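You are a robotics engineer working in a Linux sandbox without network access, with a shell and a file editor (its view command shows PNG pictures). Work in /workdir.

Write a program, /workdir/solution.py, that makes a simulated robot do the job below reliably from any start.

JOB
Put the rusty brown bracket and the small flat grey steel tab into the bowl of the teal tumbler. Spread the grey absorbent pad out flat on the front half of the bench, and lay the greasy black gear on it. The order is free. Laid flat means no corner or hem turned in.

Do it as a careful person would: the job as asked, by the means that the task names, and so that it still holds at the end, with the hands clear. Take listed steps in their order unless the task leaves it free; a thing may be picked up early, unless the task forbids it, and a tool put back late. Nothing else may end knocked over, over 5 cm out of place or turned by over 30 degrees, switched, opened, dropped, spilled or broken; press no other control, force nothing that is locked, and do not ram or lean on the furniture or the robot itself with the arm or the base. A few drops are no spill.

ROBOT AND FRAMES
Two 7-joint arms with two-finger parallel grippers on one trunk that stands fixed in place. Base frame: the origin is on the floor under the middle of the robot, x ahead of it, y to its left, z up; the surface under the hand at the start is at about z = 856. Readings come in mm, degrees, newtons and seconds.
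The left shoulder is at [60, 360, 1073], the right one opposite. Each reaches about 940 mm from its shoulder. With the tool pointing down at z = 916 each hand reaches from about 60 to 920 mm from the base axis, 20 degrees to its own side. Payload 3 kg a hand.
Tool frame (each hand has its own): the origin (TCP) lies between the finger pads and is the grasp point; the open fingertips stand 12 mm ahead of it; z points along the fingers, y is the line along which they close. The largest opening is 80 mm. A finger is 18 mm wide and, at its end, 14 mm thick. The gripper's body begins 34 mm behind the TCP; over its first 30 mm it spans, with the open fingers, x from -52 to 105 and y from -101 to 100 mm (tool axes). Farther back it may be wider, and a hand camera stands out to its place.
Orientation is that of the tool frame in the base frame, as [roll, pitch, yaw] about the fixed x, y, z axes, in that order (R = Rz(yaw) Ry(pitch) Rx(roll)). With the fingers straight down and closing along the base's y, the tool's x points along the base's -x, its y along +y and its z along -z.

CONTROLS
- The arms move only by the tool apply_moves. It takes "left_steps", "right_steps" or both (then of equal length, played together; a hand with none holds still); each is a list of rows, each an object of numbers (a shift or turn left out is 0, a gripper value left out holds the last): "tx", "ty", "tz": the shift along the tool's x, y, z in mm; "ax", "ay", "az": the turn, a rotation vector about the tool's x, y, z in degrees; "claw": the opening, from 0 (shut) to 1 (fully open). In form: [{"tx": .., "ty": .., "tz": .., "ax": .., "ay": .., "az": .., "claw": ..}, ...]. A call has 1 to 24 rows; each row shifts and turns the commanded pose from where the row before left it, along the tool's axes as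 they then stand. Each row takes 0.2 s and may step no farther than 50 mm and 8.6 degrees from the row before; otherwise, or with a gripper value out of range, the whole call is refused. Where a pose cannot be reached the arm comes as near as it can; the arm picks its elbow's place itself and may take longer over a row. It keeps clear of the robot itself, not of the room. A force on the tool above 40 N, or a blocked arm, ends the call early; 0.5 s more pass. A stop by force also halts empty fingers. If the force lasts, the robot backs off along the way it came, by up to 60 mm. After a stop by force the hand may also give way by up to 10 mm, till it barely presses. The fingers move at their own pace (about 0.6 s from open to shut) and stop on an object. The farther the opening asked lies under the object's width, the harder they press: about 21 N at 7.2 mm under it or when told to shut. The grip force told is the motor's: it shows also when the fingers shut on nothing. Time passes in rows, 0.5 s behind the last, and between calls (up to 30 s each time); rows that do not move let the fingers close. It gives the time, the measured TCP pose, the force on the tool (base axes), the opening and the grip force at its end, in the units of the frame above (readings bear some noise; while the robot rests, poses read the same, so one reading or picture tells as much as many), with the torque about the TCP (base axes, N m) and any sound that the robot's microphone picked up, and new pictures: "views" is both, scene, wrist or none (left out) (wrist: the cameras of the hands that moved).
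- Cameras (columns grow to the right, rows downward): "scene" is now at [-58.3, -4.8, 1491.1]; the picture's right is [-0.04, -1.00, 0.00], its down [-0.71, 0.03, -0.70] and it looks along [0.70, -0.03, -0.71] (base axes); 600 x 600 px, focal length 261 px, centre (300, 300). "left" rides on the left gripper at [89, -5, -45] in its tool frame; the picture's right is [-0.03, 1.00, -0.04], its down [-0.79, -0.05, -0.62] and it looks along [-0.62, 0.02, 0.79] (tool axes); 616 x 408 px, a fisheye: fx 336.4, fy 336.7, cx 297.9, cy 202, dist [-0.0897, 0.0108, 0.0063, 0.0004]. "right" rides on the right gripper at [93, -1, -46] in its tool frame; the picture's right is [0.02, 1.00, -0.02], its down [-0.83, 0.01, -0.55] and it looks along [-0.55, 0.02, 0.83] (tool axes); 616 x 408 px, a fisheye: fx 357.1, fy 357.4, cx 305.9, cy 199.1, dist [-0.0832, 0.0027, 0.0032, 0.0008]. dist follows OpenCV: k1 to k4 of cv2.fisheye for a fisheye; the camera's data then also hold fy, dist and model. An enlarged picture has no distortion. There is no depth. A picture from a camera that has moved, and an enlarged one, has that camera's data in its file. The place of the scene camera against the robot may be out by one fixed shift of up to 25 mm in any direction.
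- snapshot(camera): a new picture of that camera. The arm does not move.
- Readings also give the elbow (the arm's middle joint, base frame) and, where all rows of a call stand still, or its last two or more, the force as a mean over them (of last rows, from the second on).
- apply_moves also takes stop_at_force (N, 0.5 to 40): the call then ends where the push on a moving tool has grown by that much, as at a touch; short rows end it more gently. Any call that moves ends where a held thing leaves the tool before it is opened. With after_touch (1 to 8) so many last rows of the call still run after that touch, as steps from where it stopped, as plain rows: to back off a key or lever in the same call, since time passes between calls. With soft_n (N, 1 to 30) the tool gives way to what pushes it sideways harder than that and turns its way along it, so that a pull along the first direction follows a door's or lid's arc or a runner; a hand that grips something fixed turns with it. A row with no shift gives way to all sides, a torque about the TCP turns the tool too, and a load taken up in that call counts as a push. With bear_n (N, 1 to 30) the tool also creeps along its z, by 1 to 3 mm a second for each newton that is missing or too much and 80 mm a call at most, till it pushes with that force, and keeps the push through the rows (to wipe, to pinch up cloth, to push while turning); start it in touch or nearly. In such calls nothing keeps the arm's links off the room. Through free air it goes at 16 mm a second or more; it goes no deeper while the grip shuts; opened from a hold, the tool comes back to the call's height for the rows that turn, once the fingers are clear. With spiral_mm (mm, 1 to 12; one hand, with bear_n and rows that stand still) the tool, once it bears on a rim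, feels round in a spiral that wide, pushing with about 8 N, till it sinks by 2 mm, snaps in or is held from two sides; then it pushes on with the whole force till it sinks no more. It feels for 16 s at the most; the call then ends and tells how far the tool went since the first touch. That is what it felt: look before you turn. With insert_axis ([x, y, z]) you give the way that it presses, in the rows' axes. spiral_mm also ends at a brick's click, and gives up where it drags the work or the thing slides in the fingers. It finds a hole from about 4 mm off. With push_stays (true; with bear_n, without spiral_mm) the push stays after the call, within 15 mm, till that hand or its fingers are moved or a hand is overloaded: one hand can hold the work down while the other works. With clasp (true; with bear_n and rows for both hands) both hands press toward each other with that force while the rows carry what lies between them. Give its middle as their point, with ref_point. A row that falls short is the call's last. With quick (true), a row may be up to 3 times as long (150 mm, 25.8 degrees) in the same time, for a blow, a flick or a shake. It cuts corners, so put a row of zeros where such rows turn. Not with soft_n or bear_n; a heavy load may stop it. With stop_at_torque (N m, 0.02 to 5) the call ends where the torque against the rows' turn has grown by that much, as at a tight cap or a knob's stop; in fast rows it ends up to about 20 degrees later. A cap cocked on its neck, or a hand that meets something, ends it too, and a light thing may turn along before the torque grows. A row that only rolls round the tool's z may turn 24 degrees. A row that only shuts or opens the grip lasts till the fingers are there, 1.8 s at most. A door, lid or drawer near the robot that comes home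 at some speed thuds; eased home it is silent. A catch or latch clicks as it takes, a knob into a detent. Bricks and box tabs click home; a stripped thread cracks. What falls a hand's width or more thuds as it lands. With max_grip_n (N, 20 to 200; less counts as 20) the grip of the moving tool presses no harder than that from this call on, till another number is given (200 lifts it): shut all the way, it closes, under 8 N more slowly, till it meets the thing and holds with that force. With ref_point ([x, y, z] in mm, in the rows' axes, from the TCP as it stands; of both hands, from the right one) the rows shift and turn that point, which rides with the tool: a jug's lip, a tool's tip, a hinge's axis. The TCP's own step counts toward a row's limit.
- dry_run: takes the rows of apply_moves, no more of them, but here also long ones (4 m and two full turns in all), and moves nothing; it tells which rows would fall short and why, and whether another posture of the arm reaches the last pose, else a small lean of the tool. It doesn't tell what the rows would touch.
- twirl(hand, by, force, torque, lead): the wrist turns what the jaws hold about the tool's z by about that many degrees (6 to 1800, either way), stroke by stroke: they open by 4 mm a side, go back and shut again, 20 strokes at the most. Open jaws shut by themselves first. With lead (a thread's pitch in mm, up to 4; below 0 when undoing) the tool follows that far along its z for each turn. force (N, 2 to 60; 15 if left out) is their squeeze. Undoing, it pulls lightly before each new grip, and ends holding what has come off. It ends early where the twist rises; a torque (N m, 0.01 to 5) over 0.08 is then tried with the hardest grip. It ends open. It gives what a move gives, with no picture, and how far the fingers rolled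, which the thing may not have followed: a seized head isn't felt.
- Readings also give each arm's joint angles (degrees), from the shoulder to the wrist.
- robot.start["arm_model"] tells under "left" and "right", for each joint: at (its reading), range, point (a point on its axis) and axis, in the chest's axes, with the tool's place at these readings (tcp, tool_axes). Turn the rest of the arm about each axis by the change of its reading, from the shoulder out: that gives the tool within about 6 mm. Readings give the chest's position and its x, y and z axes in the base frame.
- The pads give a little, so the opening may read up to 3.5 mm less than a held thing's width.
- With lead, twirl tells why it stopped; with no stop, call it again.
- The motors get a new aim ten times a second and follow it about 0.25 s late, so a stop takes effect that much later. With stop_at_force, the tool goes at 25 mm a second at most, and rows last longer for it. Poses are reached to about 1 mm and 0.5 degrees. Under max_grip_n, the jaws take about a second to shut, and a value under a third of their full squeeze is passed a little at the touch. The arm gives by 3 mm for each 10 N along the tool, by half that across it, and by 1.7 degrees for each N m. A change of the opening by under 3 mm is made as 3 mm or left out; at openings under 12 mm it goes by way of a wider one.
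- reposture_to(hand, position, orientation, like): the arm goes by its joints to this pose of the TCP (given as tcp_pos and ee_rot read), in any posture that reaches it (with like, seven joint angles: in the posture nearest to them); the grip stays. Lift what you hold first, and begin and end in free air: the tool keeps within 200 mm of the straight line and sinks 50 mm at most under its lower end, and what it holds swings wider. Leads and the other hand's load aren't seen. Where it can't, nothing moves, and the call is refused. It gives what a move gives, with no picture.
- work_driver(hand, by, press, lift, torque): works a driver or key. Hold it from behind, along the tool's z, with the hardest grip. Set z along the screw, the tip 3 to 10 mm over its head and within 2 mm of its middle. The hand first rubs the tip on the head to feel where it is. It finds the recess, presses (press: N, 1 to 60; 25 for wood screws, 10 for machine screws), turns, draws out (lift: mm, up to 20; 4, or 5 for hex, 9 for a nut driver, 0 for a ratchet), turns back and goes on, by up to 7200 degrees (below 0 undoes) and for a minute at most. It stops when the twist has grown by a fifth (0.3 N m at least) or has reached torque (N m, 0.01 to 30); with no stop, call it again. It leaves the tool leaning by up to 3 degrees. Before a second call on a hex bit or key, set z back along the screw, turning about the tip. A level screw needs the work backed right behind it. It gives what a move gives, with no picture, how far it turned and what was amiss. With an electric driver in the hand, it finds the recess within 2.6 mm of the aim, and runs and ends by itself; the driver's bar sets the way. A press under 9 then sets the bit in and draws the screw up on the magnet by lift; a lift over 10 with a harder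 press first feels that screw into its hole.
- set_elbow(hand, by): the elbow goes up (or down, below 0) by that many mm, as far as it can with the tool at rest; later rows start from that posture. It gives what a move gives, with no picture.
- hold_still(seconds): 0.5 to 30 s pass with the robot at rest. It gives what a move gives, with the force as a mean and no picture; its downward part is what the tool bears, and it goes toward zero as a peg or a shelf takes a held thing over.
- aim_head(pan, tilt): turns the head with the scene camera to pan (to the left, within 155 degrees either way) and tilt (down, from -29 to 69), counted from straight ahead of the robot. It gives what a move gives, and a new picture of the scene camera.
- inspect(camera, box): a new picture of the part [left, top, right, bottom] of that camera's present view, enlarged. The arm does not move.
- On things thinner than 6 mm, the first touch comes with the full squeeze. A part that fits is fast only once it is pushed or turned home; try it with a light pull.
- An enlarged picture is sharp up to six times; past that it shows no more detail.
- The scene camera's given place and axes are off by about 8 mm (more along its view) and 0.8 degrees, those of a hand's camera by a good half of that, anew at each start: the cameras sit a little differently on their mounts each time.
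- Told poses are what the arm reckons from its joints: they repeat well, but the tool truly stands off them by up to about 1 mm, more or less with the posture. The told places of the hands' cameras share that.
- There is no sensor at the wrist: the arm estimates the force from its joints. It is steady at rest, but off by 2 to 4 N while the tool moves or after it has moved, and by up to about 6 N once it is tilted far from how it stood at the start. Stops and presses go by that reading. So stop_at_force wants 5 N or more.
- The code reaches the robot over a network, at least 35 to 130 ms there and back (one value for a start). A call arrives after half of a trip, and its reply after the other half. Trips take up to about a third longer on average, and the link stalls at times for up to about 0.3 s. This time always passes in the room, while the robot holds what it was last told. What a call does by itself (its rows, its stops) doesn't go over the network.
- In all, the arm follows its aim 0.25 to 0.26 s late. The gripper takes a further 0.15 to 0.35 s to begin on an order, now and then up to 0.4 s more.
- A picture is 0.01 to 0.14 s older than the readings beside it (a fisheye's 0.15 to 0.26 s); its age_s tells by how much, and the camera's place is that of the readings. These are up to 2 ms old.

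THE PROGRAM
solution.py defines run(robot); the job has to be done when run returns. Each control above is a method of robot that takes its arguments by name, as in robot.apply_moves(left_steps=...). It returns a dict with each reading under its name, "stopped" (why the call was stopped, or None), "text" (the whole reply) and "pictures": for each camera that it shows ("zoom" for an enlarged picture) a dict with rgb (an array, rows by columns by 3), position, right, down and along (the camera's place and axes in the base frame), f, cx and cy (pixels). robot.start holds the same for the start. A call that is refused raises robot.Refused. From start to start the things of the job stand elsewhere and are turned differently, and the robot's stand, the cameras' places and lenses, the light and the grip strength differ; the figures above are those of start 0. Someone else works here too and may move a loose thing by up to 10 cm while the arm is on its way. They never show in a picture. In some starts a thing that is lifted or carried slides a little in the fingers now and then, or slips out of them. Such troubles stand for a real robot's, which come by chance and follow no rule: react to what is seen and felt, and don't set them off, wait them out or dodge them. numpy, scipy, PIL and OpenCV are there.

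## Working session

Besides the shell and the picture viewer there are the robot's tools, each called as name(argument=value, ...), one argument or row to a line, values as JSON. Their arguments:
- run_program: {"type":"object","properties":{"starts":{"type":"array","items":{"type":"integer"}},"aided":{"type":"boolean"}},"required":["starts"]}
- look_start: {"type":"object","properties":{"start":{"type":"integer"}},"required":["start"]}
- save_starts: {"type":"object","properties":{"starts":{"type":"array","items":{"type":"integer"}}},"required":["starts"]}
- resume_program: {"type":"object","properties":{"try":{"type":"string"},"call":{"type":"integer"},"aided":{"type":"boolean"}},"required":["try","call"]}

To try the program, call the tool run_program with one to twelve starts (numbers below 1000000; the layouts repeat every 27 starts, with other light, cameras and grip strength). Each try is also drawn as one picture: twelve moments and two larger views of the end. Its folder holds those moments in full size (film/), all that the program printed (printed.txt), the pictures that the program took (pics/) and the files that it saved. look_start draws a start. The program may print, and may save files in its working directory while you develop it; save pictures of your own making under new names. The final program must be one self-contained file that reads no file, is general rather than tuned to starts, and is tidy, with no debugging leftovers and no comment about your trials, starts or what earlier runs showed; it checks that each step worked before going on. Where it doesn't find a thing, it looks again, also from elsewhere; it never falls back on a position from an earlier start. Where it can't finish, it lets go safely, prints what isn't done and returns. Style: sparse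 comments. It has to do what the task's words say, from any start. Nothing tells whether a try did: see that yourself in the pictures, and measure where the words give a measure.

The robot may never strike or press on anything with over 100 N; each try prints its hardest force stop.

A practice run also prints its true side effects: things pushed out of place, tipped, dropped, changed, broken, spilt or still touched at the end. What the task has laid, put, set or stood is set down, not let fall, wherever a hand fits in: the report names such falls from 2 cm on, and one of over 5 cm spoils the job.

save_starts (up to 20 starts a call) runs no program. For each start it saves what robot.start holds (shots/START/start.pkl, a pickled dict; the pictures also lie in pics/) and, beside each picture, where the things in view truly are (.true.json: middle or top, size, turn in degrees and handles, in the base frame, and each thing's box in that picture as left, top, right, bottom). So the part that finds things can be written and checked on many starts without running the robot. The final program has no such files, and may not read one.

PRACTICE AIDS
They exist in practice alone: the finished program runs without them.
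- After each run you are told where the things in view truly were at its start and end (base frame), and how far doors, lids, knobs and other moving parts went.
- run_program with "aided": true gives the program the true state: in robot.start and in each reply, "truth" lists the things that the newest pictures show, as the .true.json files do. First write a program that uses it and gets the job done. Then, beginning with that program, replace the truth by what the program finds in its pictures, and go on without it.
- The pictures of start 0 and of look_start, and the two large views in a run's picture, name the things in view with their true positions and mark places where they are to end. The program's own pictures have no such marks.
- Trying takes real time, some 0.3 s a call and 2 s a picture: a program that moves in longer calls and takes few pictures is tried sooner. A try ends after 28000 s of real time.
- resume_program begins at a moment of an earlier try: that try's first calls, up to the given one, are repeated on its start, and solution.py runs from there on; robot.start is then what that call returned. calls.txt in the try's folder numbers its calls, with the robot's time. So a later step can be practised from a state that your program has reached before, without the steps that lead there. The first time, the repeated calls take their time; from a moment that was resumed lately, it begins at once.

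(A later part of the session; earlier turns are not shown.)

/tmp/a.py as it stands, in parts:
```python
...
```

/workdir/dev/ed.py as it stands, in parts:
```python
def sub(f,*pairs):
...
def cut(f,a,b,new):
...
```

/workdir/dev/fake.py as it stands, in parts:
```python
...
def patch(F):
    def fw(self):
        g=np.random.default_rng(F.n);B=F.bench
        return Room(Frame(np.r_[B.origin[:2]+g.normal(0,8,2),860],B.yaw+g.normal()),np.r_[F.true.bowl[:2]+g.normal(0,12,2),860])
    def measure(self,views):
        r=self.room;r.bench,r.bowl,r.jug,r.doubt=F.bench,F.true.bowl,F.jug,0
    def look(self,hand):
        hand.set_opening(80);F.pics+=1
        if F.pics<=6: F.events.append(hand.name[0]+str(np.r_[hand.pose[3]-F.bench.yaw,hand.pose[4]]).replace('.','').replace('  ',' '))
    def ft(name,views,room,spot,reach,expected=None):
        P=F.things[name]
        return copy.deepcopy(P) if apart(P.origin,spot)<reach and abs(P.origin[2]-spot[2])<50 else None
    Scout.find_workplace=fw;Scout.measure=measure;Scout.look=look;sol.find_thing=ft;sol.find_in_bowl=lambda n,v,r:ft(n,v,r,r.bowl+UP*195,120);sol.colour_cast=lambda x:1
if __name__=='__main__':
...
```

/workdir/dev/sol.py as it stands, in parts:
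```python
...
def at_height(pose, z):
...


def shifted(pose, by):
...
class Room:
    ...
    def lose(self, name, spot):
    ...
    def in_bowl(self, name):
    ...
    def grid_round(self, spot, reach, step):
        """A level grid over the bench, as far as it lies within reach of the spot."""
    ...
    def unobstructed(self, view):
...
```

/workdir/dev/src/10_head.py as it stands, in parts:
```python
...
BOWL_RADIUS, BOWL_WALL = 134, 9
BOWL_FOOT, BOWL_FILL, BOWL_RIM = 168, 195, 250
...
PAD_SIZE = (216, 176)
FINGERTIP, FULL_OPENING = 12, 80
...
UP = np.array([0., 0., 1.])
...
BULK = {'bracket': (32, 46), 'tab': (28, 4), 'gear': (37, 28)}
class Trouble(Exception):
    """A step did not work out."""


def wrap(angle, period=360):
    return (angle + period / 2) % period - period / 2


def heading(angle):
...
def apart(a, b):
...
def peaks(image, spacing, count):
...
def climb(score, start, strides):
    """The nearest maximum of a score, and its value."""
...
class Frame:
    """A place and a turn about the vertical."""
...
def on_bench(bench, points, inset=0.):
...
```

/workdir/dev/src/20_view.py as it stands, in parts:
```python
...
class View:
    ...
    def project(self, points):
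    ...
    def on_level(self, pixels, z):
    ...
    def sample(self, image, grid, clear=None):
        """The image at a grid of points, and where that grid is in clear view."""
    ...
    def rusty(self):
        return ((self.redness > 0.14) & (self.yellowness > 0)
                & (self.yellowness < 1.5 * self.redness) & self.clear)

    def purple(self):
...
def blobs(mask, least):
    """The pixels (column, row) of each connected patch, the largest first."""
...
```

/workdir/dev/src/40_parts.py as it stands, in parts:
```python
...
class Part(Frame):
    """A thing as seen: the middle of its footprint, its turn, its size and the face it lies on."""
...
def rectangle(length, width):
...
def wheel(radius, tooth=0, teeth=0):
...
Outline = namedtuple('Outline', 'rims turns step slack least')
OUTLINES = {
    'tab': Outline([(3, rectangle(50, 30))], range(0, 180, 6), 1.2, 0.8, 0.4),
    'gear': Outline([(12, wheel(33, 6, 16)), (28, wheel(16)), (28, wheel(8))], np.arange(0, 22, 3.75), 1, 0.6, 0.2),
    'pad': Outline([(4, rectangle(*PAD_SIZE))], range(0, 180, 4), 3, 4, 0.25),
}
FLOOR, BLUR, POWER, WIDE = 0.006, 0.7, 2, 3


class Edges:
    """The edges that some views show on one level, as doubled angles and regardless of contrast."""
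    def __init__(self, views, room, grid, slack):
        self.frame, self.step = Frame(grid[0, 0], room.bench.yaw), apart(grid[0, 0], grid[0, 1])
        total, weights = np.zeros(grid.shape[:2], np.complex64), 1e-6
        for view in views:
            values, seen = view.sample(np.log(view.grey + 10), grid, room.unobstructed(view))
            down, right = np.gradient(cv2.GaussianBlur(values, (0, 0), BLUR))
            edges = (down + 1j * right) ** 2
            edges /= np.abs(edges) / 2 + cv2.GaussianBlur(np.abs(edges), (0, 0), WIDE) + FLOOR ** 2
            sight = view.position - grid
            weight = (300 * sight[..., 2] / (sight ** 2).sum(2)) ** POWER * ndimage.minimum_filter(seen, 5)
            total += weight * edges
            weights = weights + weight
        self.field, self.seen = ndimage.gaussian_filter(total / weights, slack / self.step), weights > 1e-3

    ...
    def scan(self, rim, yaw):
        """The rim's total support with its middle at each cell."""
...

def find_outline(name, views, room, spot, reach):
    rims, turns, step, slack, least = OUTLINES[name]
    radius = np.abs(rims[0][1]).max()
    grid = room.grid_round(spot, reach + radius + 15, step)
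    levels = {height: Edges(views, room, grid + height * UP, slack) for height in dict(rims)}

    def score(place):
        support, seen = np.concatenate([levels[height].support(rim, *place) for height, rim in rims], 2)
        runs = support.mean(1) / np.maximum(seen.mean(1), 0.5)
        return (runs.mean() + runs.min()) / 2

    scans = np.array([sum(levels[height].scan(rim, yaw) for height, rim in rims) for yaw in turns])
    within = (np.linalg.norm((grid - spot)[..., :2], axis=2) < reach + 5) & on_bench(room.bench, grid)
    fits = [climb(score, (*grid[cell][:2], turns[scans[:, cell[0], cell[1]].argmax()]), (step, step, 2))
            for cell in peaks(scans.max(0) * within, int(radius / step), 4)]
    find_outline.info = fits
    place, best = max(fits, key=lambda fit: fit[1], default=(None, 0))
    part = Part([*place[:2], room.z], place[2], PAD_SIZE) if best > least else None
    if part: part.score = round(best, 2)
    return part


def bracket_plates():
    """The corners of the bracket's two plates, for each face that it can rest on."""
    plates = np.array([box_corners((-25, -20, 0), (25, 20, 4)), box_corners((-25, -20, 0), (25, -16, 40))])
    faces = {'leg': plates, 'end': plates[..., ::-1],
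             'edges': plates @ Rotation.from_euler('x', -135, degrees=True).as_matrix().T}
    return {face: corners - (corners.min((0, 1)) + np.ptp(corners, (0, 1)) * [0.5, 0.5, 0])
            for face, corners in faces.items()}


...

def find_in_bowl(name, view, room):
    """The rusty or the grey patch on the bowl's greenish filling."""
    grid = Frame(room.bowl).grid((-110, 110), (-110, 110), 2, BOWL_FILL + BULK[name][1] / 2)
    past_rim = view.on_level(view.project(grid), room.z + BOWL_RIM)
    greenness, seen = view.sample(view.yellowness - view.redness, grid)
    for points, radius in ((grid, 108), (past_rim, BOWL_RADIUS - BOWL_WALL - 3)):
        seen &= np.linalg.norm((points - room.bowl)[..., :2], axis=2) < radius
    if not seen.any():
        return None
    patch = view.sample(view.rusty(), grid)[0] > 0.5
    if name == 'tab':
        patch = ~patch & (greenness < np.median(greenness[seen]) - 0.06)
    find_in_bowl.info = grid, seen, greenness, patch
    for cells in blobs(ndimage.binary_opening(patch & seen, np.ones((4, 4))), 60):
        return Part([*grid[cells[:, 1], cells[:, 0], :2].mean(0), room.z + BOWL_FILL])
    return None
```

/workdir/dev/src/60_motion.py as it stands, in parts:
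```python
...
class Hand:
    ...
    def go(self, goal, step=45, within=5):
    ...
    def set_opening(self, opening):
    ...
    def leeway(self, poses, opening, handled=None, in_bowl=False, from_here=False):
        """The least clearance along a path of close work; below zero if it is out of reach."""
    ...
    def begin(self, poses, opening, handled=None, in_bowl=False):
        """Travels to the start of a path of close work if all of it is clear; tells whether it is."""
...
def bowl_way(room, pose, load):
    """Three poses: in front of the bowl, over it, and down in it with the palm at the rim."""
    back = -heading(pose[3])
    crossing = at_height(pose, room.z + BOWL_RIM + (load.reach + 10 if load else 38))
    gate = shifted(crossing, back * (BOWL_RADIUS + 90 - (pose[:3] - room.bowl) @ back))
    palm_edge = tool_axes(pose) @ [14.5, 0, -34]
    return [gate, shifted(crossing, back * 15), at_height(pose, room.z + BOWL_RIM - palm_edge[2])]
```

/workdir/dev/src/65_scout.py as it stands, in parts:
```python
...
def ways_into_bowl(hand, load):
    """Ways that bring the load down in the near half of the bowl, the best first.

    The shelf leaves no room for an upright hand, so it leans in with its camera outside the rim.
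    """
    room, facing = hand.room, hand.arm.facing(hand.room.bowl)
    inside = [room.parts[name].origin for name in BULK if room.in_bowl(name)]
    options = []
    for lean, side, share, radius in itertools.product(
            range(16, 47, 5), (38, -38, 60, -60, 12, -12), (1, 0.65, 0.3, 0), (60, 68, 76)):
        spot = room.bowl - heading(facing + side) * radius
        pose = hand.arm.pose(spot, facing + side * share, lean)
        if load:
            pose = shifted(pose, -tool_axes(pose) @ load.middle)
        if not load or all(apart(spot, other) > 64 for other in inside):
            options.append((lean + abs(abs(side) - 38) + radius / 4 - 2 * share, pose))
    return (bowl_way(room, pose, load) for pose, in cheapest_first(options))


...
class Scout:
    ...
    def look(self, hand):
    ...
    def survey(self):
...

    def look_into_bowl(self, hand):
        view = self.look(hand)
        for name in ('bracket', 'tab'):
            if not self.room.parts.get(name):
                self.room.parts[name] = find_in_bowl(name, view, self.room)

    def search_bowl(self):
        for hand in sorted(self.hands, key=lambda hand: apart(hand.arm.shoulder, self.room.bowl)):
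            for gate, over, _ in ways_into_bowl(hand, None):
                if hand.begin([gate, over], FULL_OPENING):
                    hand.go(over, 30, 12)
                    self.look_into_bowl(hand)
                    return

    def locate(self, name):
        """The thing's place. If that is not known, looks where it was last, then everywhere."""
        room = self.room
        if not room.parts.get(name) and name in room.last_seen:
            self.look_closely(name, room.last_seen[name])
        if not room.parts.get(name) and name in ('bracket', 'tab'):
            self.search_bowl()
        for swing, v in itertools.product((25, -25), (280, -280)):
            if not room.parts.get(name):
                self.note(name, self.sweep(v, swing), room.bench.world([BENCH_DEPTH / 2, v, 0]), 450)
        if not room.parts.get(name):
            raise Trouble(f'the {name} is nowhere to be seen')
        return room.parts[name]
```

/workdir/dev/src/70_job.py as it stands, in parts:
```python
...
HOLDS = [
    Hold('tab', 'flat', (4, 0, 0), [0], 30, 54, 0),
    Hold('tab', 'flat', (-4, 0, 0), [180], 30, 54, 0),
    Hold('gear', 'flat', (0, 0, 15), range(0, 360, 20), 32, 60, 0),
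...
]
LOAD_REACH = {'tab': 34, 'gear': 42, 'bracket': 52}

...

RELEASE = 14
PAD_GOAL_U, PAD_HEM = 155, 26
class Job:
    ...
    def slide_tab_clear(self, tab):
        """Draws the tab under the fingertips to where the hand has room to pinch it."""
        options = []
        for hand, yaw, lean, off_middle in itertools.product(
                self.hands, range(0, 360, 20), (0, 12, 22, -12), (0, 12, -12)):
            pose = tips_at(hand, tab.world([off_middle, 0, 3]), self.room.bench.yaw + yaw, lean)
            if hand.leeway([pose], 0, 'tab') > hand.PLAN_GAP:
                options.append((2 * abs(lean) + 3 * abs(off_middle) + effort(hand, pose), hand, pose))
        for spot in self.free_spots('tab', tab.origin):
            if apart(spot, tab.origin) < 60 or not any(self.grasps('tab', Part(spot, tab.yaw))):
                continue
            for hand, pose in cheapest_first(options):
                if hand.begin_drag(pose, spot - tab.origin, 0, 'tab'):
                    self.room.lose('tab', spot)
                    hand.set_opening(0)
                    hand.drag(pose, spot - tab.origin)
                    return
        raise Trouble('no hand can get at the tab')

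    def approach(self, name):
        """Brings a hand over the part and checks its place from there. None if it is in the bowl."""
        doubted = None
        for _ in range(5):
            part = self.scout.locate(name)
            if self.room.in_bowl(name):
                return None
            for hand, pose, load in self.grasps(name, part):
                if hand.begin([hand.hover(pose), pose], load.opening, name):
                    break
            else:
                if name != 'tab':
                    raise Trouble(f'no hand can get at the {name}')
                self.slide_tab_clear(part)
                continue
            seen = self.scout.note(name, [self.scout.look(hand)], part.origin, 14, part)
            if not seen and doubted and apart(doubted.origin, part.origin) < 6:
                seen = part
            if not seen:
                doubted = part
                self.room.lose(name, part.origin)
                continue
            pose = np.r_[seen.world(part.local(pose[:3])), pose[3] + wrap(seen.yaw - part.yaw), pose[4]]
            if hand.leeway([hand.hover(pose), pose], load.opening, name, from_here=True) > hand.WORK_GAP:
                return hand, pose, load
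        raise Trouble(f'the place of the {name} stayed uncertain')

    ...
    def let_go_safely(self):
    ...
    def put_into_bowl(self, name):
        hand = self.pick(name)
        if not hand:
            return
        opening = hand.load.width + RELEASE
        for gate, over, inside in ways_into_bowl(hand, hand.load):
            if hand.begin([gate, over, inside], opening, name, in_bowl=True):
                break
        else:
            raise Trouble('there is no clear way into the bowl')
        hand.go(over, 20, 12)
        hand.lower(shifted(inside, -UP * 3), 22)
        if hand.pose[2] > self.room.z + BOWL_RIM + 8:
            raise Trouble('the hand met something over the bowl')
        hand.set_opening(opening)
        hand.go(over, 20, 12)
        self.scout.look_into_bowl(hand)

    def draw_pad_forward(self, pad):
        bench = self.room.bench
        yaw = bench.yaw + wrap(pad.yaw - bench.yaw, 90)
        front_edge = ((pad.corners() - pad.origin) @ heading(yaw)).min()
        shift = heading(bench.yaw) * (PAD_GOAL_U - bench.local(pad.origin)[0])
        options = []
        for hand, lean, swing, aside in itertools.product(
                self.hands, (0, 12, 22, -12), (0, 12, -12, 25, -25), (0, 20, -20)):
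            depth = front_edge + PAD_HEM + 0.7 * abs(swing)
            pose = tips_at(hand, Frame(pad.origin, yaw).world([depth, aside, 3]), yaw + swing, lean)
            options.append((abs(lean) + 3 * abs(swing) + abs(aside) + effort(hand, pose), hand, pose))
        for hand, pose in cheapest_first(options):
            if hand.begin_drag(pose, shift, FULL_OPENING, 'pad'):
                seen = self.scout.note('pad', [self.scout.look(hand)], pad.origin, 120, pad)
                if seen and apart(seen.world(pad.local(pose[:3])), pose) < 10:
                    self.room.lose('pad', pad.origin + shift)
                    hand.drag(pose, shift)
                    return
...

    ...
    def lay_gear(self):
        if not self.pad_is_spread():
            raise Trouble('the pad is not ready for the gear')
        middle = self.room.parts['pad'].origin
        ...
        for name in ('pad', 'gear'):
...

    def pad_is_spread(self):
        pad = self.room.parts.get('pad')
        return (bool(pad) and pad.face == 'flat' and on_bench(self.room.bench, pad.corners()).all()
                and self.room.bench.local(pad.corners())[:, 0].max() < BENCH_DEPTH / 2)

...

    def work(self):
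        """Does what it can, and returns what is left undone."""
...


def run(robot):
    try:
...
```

View /workdir/dev/a.png

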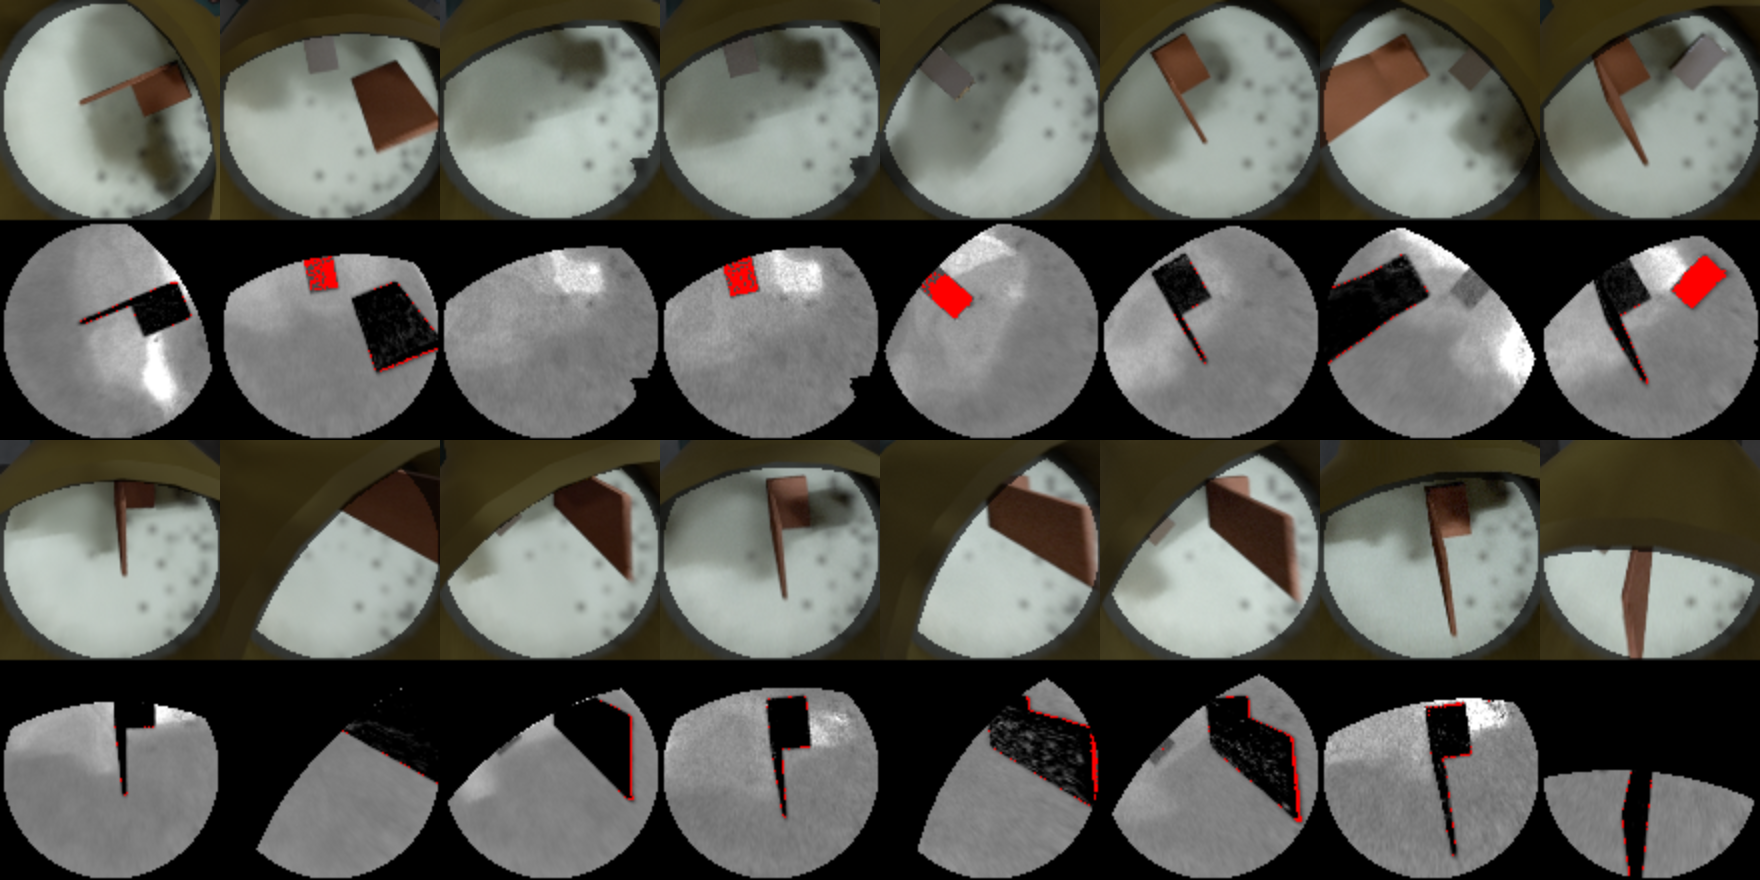

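```bash
cd /workdir/dev && export PYTHONDONTWRITEBYTECODE=1 && cat > /tmp/e.py <<'E'
import sys;sys.path.insert(0,'/workdir/dev')
from ed import *
sub('src/40_parts.py',"""1.2, 0.8, 0.4),
    'gear': Outline([(12, wheel(33, 6, 16)), (28, wheel(16)), (28, wheel(8))], np.arange(0, 22, 3.75), 1, 0.6, 0.2),
""","""1.2, 0.6, 0.43),
    'gear': Outline([(0, wheel(33, 6, 16)), (12, wheel(33, 6, 16)), (28, wheel(16)), (28, wheel(8))],
                    np.arange(0, 22, 3.75), 1, 0.6, 0.16),
""","3, 4, 0.25)","3, 4, 0.27)","FLOOR, BLUR, POWER, WIDE = 0.006, 0.7, 2, 3\n","","BLUR)","0.7)","WIDE) + FLOOR","3) + 0.008","POWER","2",
"""            values, seen = view.sample(np.log(view.grey + 10), grid, room.unobstructed(view))
""","""            clear = room.unobstructed(view) & ~ndimage.maximum_filter(view.rusty(), 3)
            values, seen = view.sample(np.log(view.grey + 10), grid, clear)
""")
cut('src/40_parts.py',"def find_outline","def bracket_plates",'''def find_outline(name, views, room, spot, reach, expected=None):
    """The best fit of a thing's rims. All four sides must show, or three where it was expected."""
    rims, turns, step, slack, least = OUTLINES[name]
    radius = np.abs(rims[0][1]).max()
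    grid = room.grid_round(spot, reach + radius + 15, step)
    levels = {height: Edges(views, room, grid + height * UP, slack) for height in dict(rims)}

    def score(place):
        support, seen = np.concatenate([levels[height].support(rim, *place) for height, rim in rims], 2)
        sides = np.sort(support.mean(1) / np.maximum(seen.mean(1), 0.5))[bool(expected):]
        return (sides.mean() + sides[0]) / 2

    scans = np.dstack([sum(levels[height].scan(rim, yaw) for height, rim in rims) for yaw in turns])
    within = (np.linalg.norm((grid - spot)[..., :2], axis=2) < reach + 5) & on_bench(room.bench, grid)
    fits = [climb(score, (*grid[cell][:2], turns[scans[cell].argmax()]), (step, step, 2))
            for cell in peaks(scans.max(2) * within, int(radius / step), 5)]
    find_outline.info = fits
    place, best = max(fits, key=lambda fit: fit[1], default=(None, 0))
    if best < least:
        return None
    part = measure_pad(*levels.values(), place) if name == 'pad' else Part([*place[:2], 0], place[2])
    part.origin[2] = room.z
    part.score = round(best, 2)
    return part


def measure_pad(edges, place):
    """The pad with its size. It lies flat if it has its full size and no corner is missing."""
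    fit = climb(lambda x: edges.support(rectangle(*x[3:]), *x[:3])[0].mean(),
                (*place, *PAD_SIZE), (3, 3, 1, -6, -6))[0]
    support, seen = edges.support(rectangle(*fit[3:]), *fit[:3])
    corners = np.roll(support + 1 - seen, 3)[:, :6].mean(1)
    flat = corners.min() > 0.1 and np.all(fit[3:] / PAD_SIZE > 0.95)
    return Part([*place[:2], 0], place[2], PAD_SIZE, 'flat' if flat else 'creased')


''')
sub('src/40_parts.py',"find_outline(name, views, room, spot, reach)\n","find_outline(name, views, room, spot, reach, expected)\n")
cut('src/40_parts.py',"def find_in_bowl",None,'''def shows_in_bowl(view, room, points):
    """Which of these points inside the bowl the view shows past the rim."""
    past_rim = view.on_level(view.project(points), room.z + BOWL_RIM)
    return (view.sample(view.grey, points)[1]
            & (np.linalg.norm((past_rim - room.bowl)[..., :2], axis=-1) < BOWL_RADIUS - BOWL_WALL - 3))


def find_in_bowl(name, view, room):
    """The rusty patch, or the grey one, on the bowl's greenish filling."""
    grid = Frame(room.bowl).grid((-110, 110), (-110, 110), 2, BOWL_FILL + BULK[name][1] / 4)
    seen = shows_in_bowl(view, room, grid) & (np.linalg.norm((grid - room.bowl)[..., :2], axis=2) < 110)
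    patch = view.sample(view.rusty(), grid)[0] > 0.5
    if name == 'tab':
        seen &= ~ndimage.maximum_filter(patch, 7)
        tint = view.sample(cv2.blur(view.redness - 0.4 * view.yellowness, (3, 3)), grid)[0]
        patch = seen.any() and tint > np.median(tint[seen]) + 0.022
        find_in_bowl.info = grid, seen, -2 * tint, patch
    for cells in blobs(ndimage.binary_opening(patch & seen, np.ones((3, 3))), 40):
        return Part([*grid[cells[:, 1], cells[:, 0], :2].mean(0), room.z + BOWL_FILL])
    return None


''')
sub('src/20_view.py',"""        return ((self.redness > 0.14) & (self.yellowness > 0)
                & (self.yellowness < 1.5 * self.redness) & self.clear)
""","""        rusty = (self.redness > 0.14) & (self.yellowness > -0.03) & (self.yellowness < 1.5 * self.redness)
        return cv2.medianBlur(rusty.astype(np.uint8), 3) > 0
""")
sub('src/10_head.py','''    """A step did not work out."""
''','''    """A step did not work out."""


class DeadEnd(Trouble):
    """A step did not work out, and would not if it were tried again at once."""
''')
cut('src/65_scout.py',"    def look_into_bowl","    def locate",'''    def look_into_bowl(self, hand):
        """A view from a hand that is over the bowl, with its camera as far over the rim as it gets."""
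        pose = hand.pose
        for rise, advance in ((40, 25), (55, 0), (15, 20), (45, -20)):
            higher = shifted(pose, rise * UP + advance * heading(pose[3]))
            way_out = at_height(bowl_way(self.room, higher, None)[0], higher[2])
            if hand.leeway([pose, higher, way_out], FULL_OPENING, from_here=True) > hand.PLAN_GAP:
                hand.go(higher, 20, 12)
                break
        return self.look(hand)

    def search_bowl(self, name):
        for hand in sorted(self.hands, key=lambda hand: apart(hand.arm.shoulder, self.room.bowl)):
            for gate, over, _ in ways_into_bowl(hand, None):
                if hand.begin([gate, over], FULL_OPENING):
                    hand.go(over, 30, 12)
                    return find_in_bowl(name, self.look_into_bowl(hand), self.room)
        return None

''')
sub('src/65_scout.py',"            self.search_bowl()\n","            room.parts[name] = self.search_bowl(name)\n",
"raise Trouble(f'the {name} is nowhere","raise DeadEnd(f'the {name} is nowhere","(60, 68, 76)","(60, 68, 76, 84)")
sub('src/60_motion.py',"(load.reach + 10 if load else 38)","(load.reach + 8 if load else 45)")
sub('src/70_job.py',"(4, 0, 0), [0]","(15, 0, 0), [0]","(-4, 0, 0), [180], 30, 54, 0),","(-15, 0, 0), [180], 30, 54, 0),","'tab': 34","'tab': 43","RELEASE = 14","RELEASE = 12",
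"""        hand.set_opening(opening)
        hand.go(over, 20, 12)
        self.scout.look_into_bowl(hand)
""","""        spot = np.r_[(hand.pose[:3] + hand.axes @ hand.load.middle)[:2], self.room.z + BOWL_FILL]
        hand.set_opening(opening)
        self.room.parts[name] = Part(spot)
        hand.go(over, 20, 12)
        view = self.scout.look_into_bowl(hand)
        if not find_in_bowl(name, view, self.room) and shows_in_bowl(view, self.room, [[spot]]).all():
            self.room.lose(name, gate)
            raise Trouble(f'the {name} does not show in the bowl')
""",
"""                    raise Trouble(f'no hand can get at the {name}')
""","""                    self.room.lose(name, part.origin)
                    raise DeadEnd(f'no hand can get at the {name}')
""",
"""        raise Trouble('no hand can get at the tab')
""","""        self.room.lose('tab', tab.origin)
        raise DeadEnd('no hand can get at the tab')
""","pad.origin, 120, pad)","pad.origin, 14, pad)",
"""        if not self.pad_is_spread():
            raise Trouble('the pad is not ready""","""        if not self.pad_is_in_front():
            raise DeadEnd('the pad is not ready""",
"""    def pad_is_spread(self):
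        pad = self.room.parts.get('pad')
        return (bool(pad) and pad.face == 'flat' and on_bench""","""    def pad_is_in_front(self):
        pad = self.room.parts.get('pad')
        return (bool(pad) and on_bench""")
cut('src/70_job.py',"    def work(self)","def run(robot)",'''    def persist(self, aim, step, is_done):
        for _ in range(4):
            if is_done():
                return
            try:
                step()
            except Trouble as trouble:
                print(f'Setback ({aim}): {trouble}.')
                self.let_go_safely()
                if isinstance(trouble, DeadEnd):
                    return

    def park(self):
        for hand in self.hands:
            hand.park()

    def work(self):
        """Does what it can, and returns what is left undone."""
        room = self.room
        steps = [
            ('bracket in the bowl', lambda: self.put_into_bowl('bracket'), lambda: room.in_bowl('bracket')),
            ('tab in the bowl', lambda: self.put_into_bowl('tab'), lambda: room.in_bowl('tab')),
            ('pad on the front half', self.spread_pad, self.pad_is_in_front),
            ('gear on the pad', self.lay_gear, self.gear_is_on_pad),
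            ('hands clear', self.park, lambda: all(hand.parked for hand in self.hands))]
        self.scout.survey()
        for step in steps * 2:
            self.persist(*step)
        undone = [aim for aim, _, is_done in steps if not is_done()]
        if room.parts.get('pad') and room.parts['pad'].face != 'flat':
            undone.append('pad flat, with no corner or hem turned in')
        return undone


''')
sub('fake.py',"sol.find_thing=ft;","sol.find_thing=ft;sol.shows_in_bowl=lambda *a:np.ones(1);")
E
python /tmp/e.py; ./deploy.sh log; sed -i '/^for n,I,V/,/^    print(n,I/d' /tmp/a.py; export OMP_NUM_THREADS=1 OPENBLAS_NUM_THREADS=1; (timeout 500 python fake.py > /tmp/o1 2>&1 & (timeout 100 python /tmp/a.py; Q=1 timeout 400 python c4.py tab,gear,pad,bracket) > /tmp/o2 2>&1; wait); sed -e 's/[lr]\[[^]]*\] //g' /tmp/o1 | paste - - ; cat /tmp/o2
```

```text
0 The job is done.	    cpu 2 sim 153 calls 68 pics 18 q3 34 gap 10 l:bracket4/0 > 16[-48. -24.] l:tab29/0 > 16[-49.  58.] ^ r:gear32/0 > 0
1 The job is done.	    cpu 1 sim 150 calls 67 pics 18 q3 46 gap 11 l:bracket4/0 > 16[-51.  16.] l:tab29/0 > 16[-43. -71.] l:gear32/0 > 0
2 The job is done.	    cpu 2 sim 157 calls 69 pics 18 q3 25 gap 11 l:bracket4/0 > 31[-51. -27.] l:tab29/0 > 36[-44.  61.] r:gear32/0 > 0
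3 The job is done.	    cpu 3 sim 195 calls 93 pics 23 q3 20 gap 7 l:bracket4/0 > 16[-30.  45.] slide l:tab29/0 > 16[-78. -31.] r:gear32/0 > 0 r:gear32/0 > 0
4 The job is done.	    cpu 3 sim 182 calls 78 pics 20 q3 63 gap 8 ^ ^ l:bracket4/12 > 16[-56.  17.] slide l:tab29/0 > 16[-43. -72.] ^ l:gear32/0 > 0
5 The job is done.	    cpu 2 sim 159 calls 68 pics 18 q3 46 gap 10 ^ l:bracket4/0 > 16[-31. -43.] l:tab29/0 > 16[-70.  28.] l:gear32/0 > 0 ^
6 The job is done.	    cpu 3 sim 157 calls 67 pics 18 q3 27 gap 12 ^ l:bracket4/0 > 16[-50.  19.] l:tab29/0 > 16[-47. -69.] l:gear32/0 > 0
7 The job is done.	    cpu 2 sim 154 calls 68 pics 18 q3 19 gap 7 l:bracket50/22 > 16[-77. -13.] l:tab29/0 > 21[-30.  70.] r:gear32/22 > 22
8 The job is done.	    cpu 3 sim 145 calls 66 pics 18 q3 30 gap 10 r:bracket4/0 > 41[-41.  23.] r:tab29/0 > 46[-38. -55.] r:gear32/0 > 0
9 The job is done.	    cpu 2 sim 183 calls 82 pics 21 q3 43 gap 9 l:bracket4/0 > 16[-31. -44.] l:tab29/0 > 16[-70.  28.] l:gear32/0 > 0 l:gear32/0 > 0
10 The job is done.	    cpu 2 sim 152 calls 68 pics 18 q3 37 gap 8 l:bracket4/0 > 16[-49. -21.] l:tab29/0 > 16[-46.  60.] r:gear32/0 > 0
11 The job is done.	    cpu 1 sim 155 calls 68 pics 18 q3 49 gap 9 l:bracket4/0 > 16[-29. -45.] l:tab29/0 > 16[-71.  25.] ^ l:gear32/0 > 0
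12 The job is done.	    cpu 2 sim 165 calls 71 pics 18 q3 25 gap 12 l:bracket4/0 > 16[-48. -24.] l:tab29/0 > 16[-49.  58.] r:gear32/0 > 0
13 The job is done.	    cpu 3 sim 172 calls 77 pics 20 q3 31 gap 7 ^ r:bracket4/0 > 31[-45.  22.] slide r:tab29/0 > 36[-37. -56.] r:gear32/0 > 0
14 The job is done.	    cpu 2 sim 160 calls 68 pics 18 q3 45 gap 12 ^ l:bracket4/0 > 16[-49.  22.] l:tab29/0 > 16[-51. -66.] l:gear32/0 > 0 ^
15 The job is done.	    cpu 2 sim 156 calls 67 pics 18 q3 62 gap 9 ^ l:bracket4/0 > 16[-31. -44.] l:tab29/0 > 16[-71.  27.] l:gear32/0 > 0 ^
16 The job is done.	    cpu 3 sim 170 calls 77 pics 20 q3 55 gap 7 ^ r:bracket4/0 > 26[-24. -44.] slide r:tab29/0 > 26[-80.  25.] r:gear32/0 > 0 ^
17 The job is done.	    cpu 2 sim 157 calls 70 pics 18 q3 32 gap 10 l:bracket4/0 > 16[-50. -20.] l:tab29/0 > 16[-50.  67.] r:gear32/0 > 0
18 The job is done.	    cpu 2 sim 174 calls 77 pics 20 q3 45 gap 7 l:bracket4/0 > 16[-49.  21.] slide l:tab29/0 > 16[-45. -60.] l:gear32/0 > 0
19 The job is done.	    cpu 2 sim 144 calls 67 pics 18 q3 31 gap 9 r:bracket4/0 > 26[-24. -45.] r:tab29/0 > 26[-79.  28.] r:gear32/0 > 0
20 The job is done.	    cpu 2 sim 149 calls 66 pics 18 q3 27 gap 7 l:bracket4/0 > 16[-49.  21.] l:tab29/0 > 16[-46. -60.] l:gear32/0 > 0
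21 The job is done.	    cpu 1 sim 153 calls 66 pics 18 q3 37 gap 7 l:bracket4/0 > 16[-32. -43.] l:tab29/0 > 16[-70.  29.] l:gear32/0 > 0
22 The job is done.	    cpu 1 sim 154 calls 68 pics 18 q3 24 gap 12 l:bracket4/0 > 16[-35.  40.] l:tab29/0 > 16[-67. -35.] r:gear32/0 > 0
23 The job is done.	    cpu 4 sim 173 calls 77 pics 20 q3 134 gap 9 ^ ^ r:bracket4/0 > 16[-48.  24.] ^ slide r:tab29/0 > 16[-50. -57.] r:gear32/0 > 0
24 The job is done.	    cpu 5 sim 172 calls 79 pics 20 q3 23 gap 7 l:bracket4/0 > 26[-34.  58.] slide l:tab29/0 > 31[-71. -27.] r:gear32/0 > 0
25 The job is done.	    cpu 3 sim 160 calls 70 pics 18 q3 29 gap 10 l:bracket4/0 > 16[-49. -23.] l:tab29/0 > 16[-48.  59.] r:gear32/0 > 0
26 The job is done.	    cpu 2 sim 161 calls 70 pics 18 q3 48 gap 10 ^ l:bracket4/22 > 16[-37. -50.] l:tab29/0 > 16[-70.  28.] l:gear32/0 > 0
BAD 008_start23 pad [17] 120 0.2s True None None [0.12]
BAD 008_start3 pad [38] 120 0.2s True (43.4, 0) flat [0.44]
BAD 008_start7 pad [20] 120 0.2s True (9.5, 2) flat [0.43 0.1 ]
```

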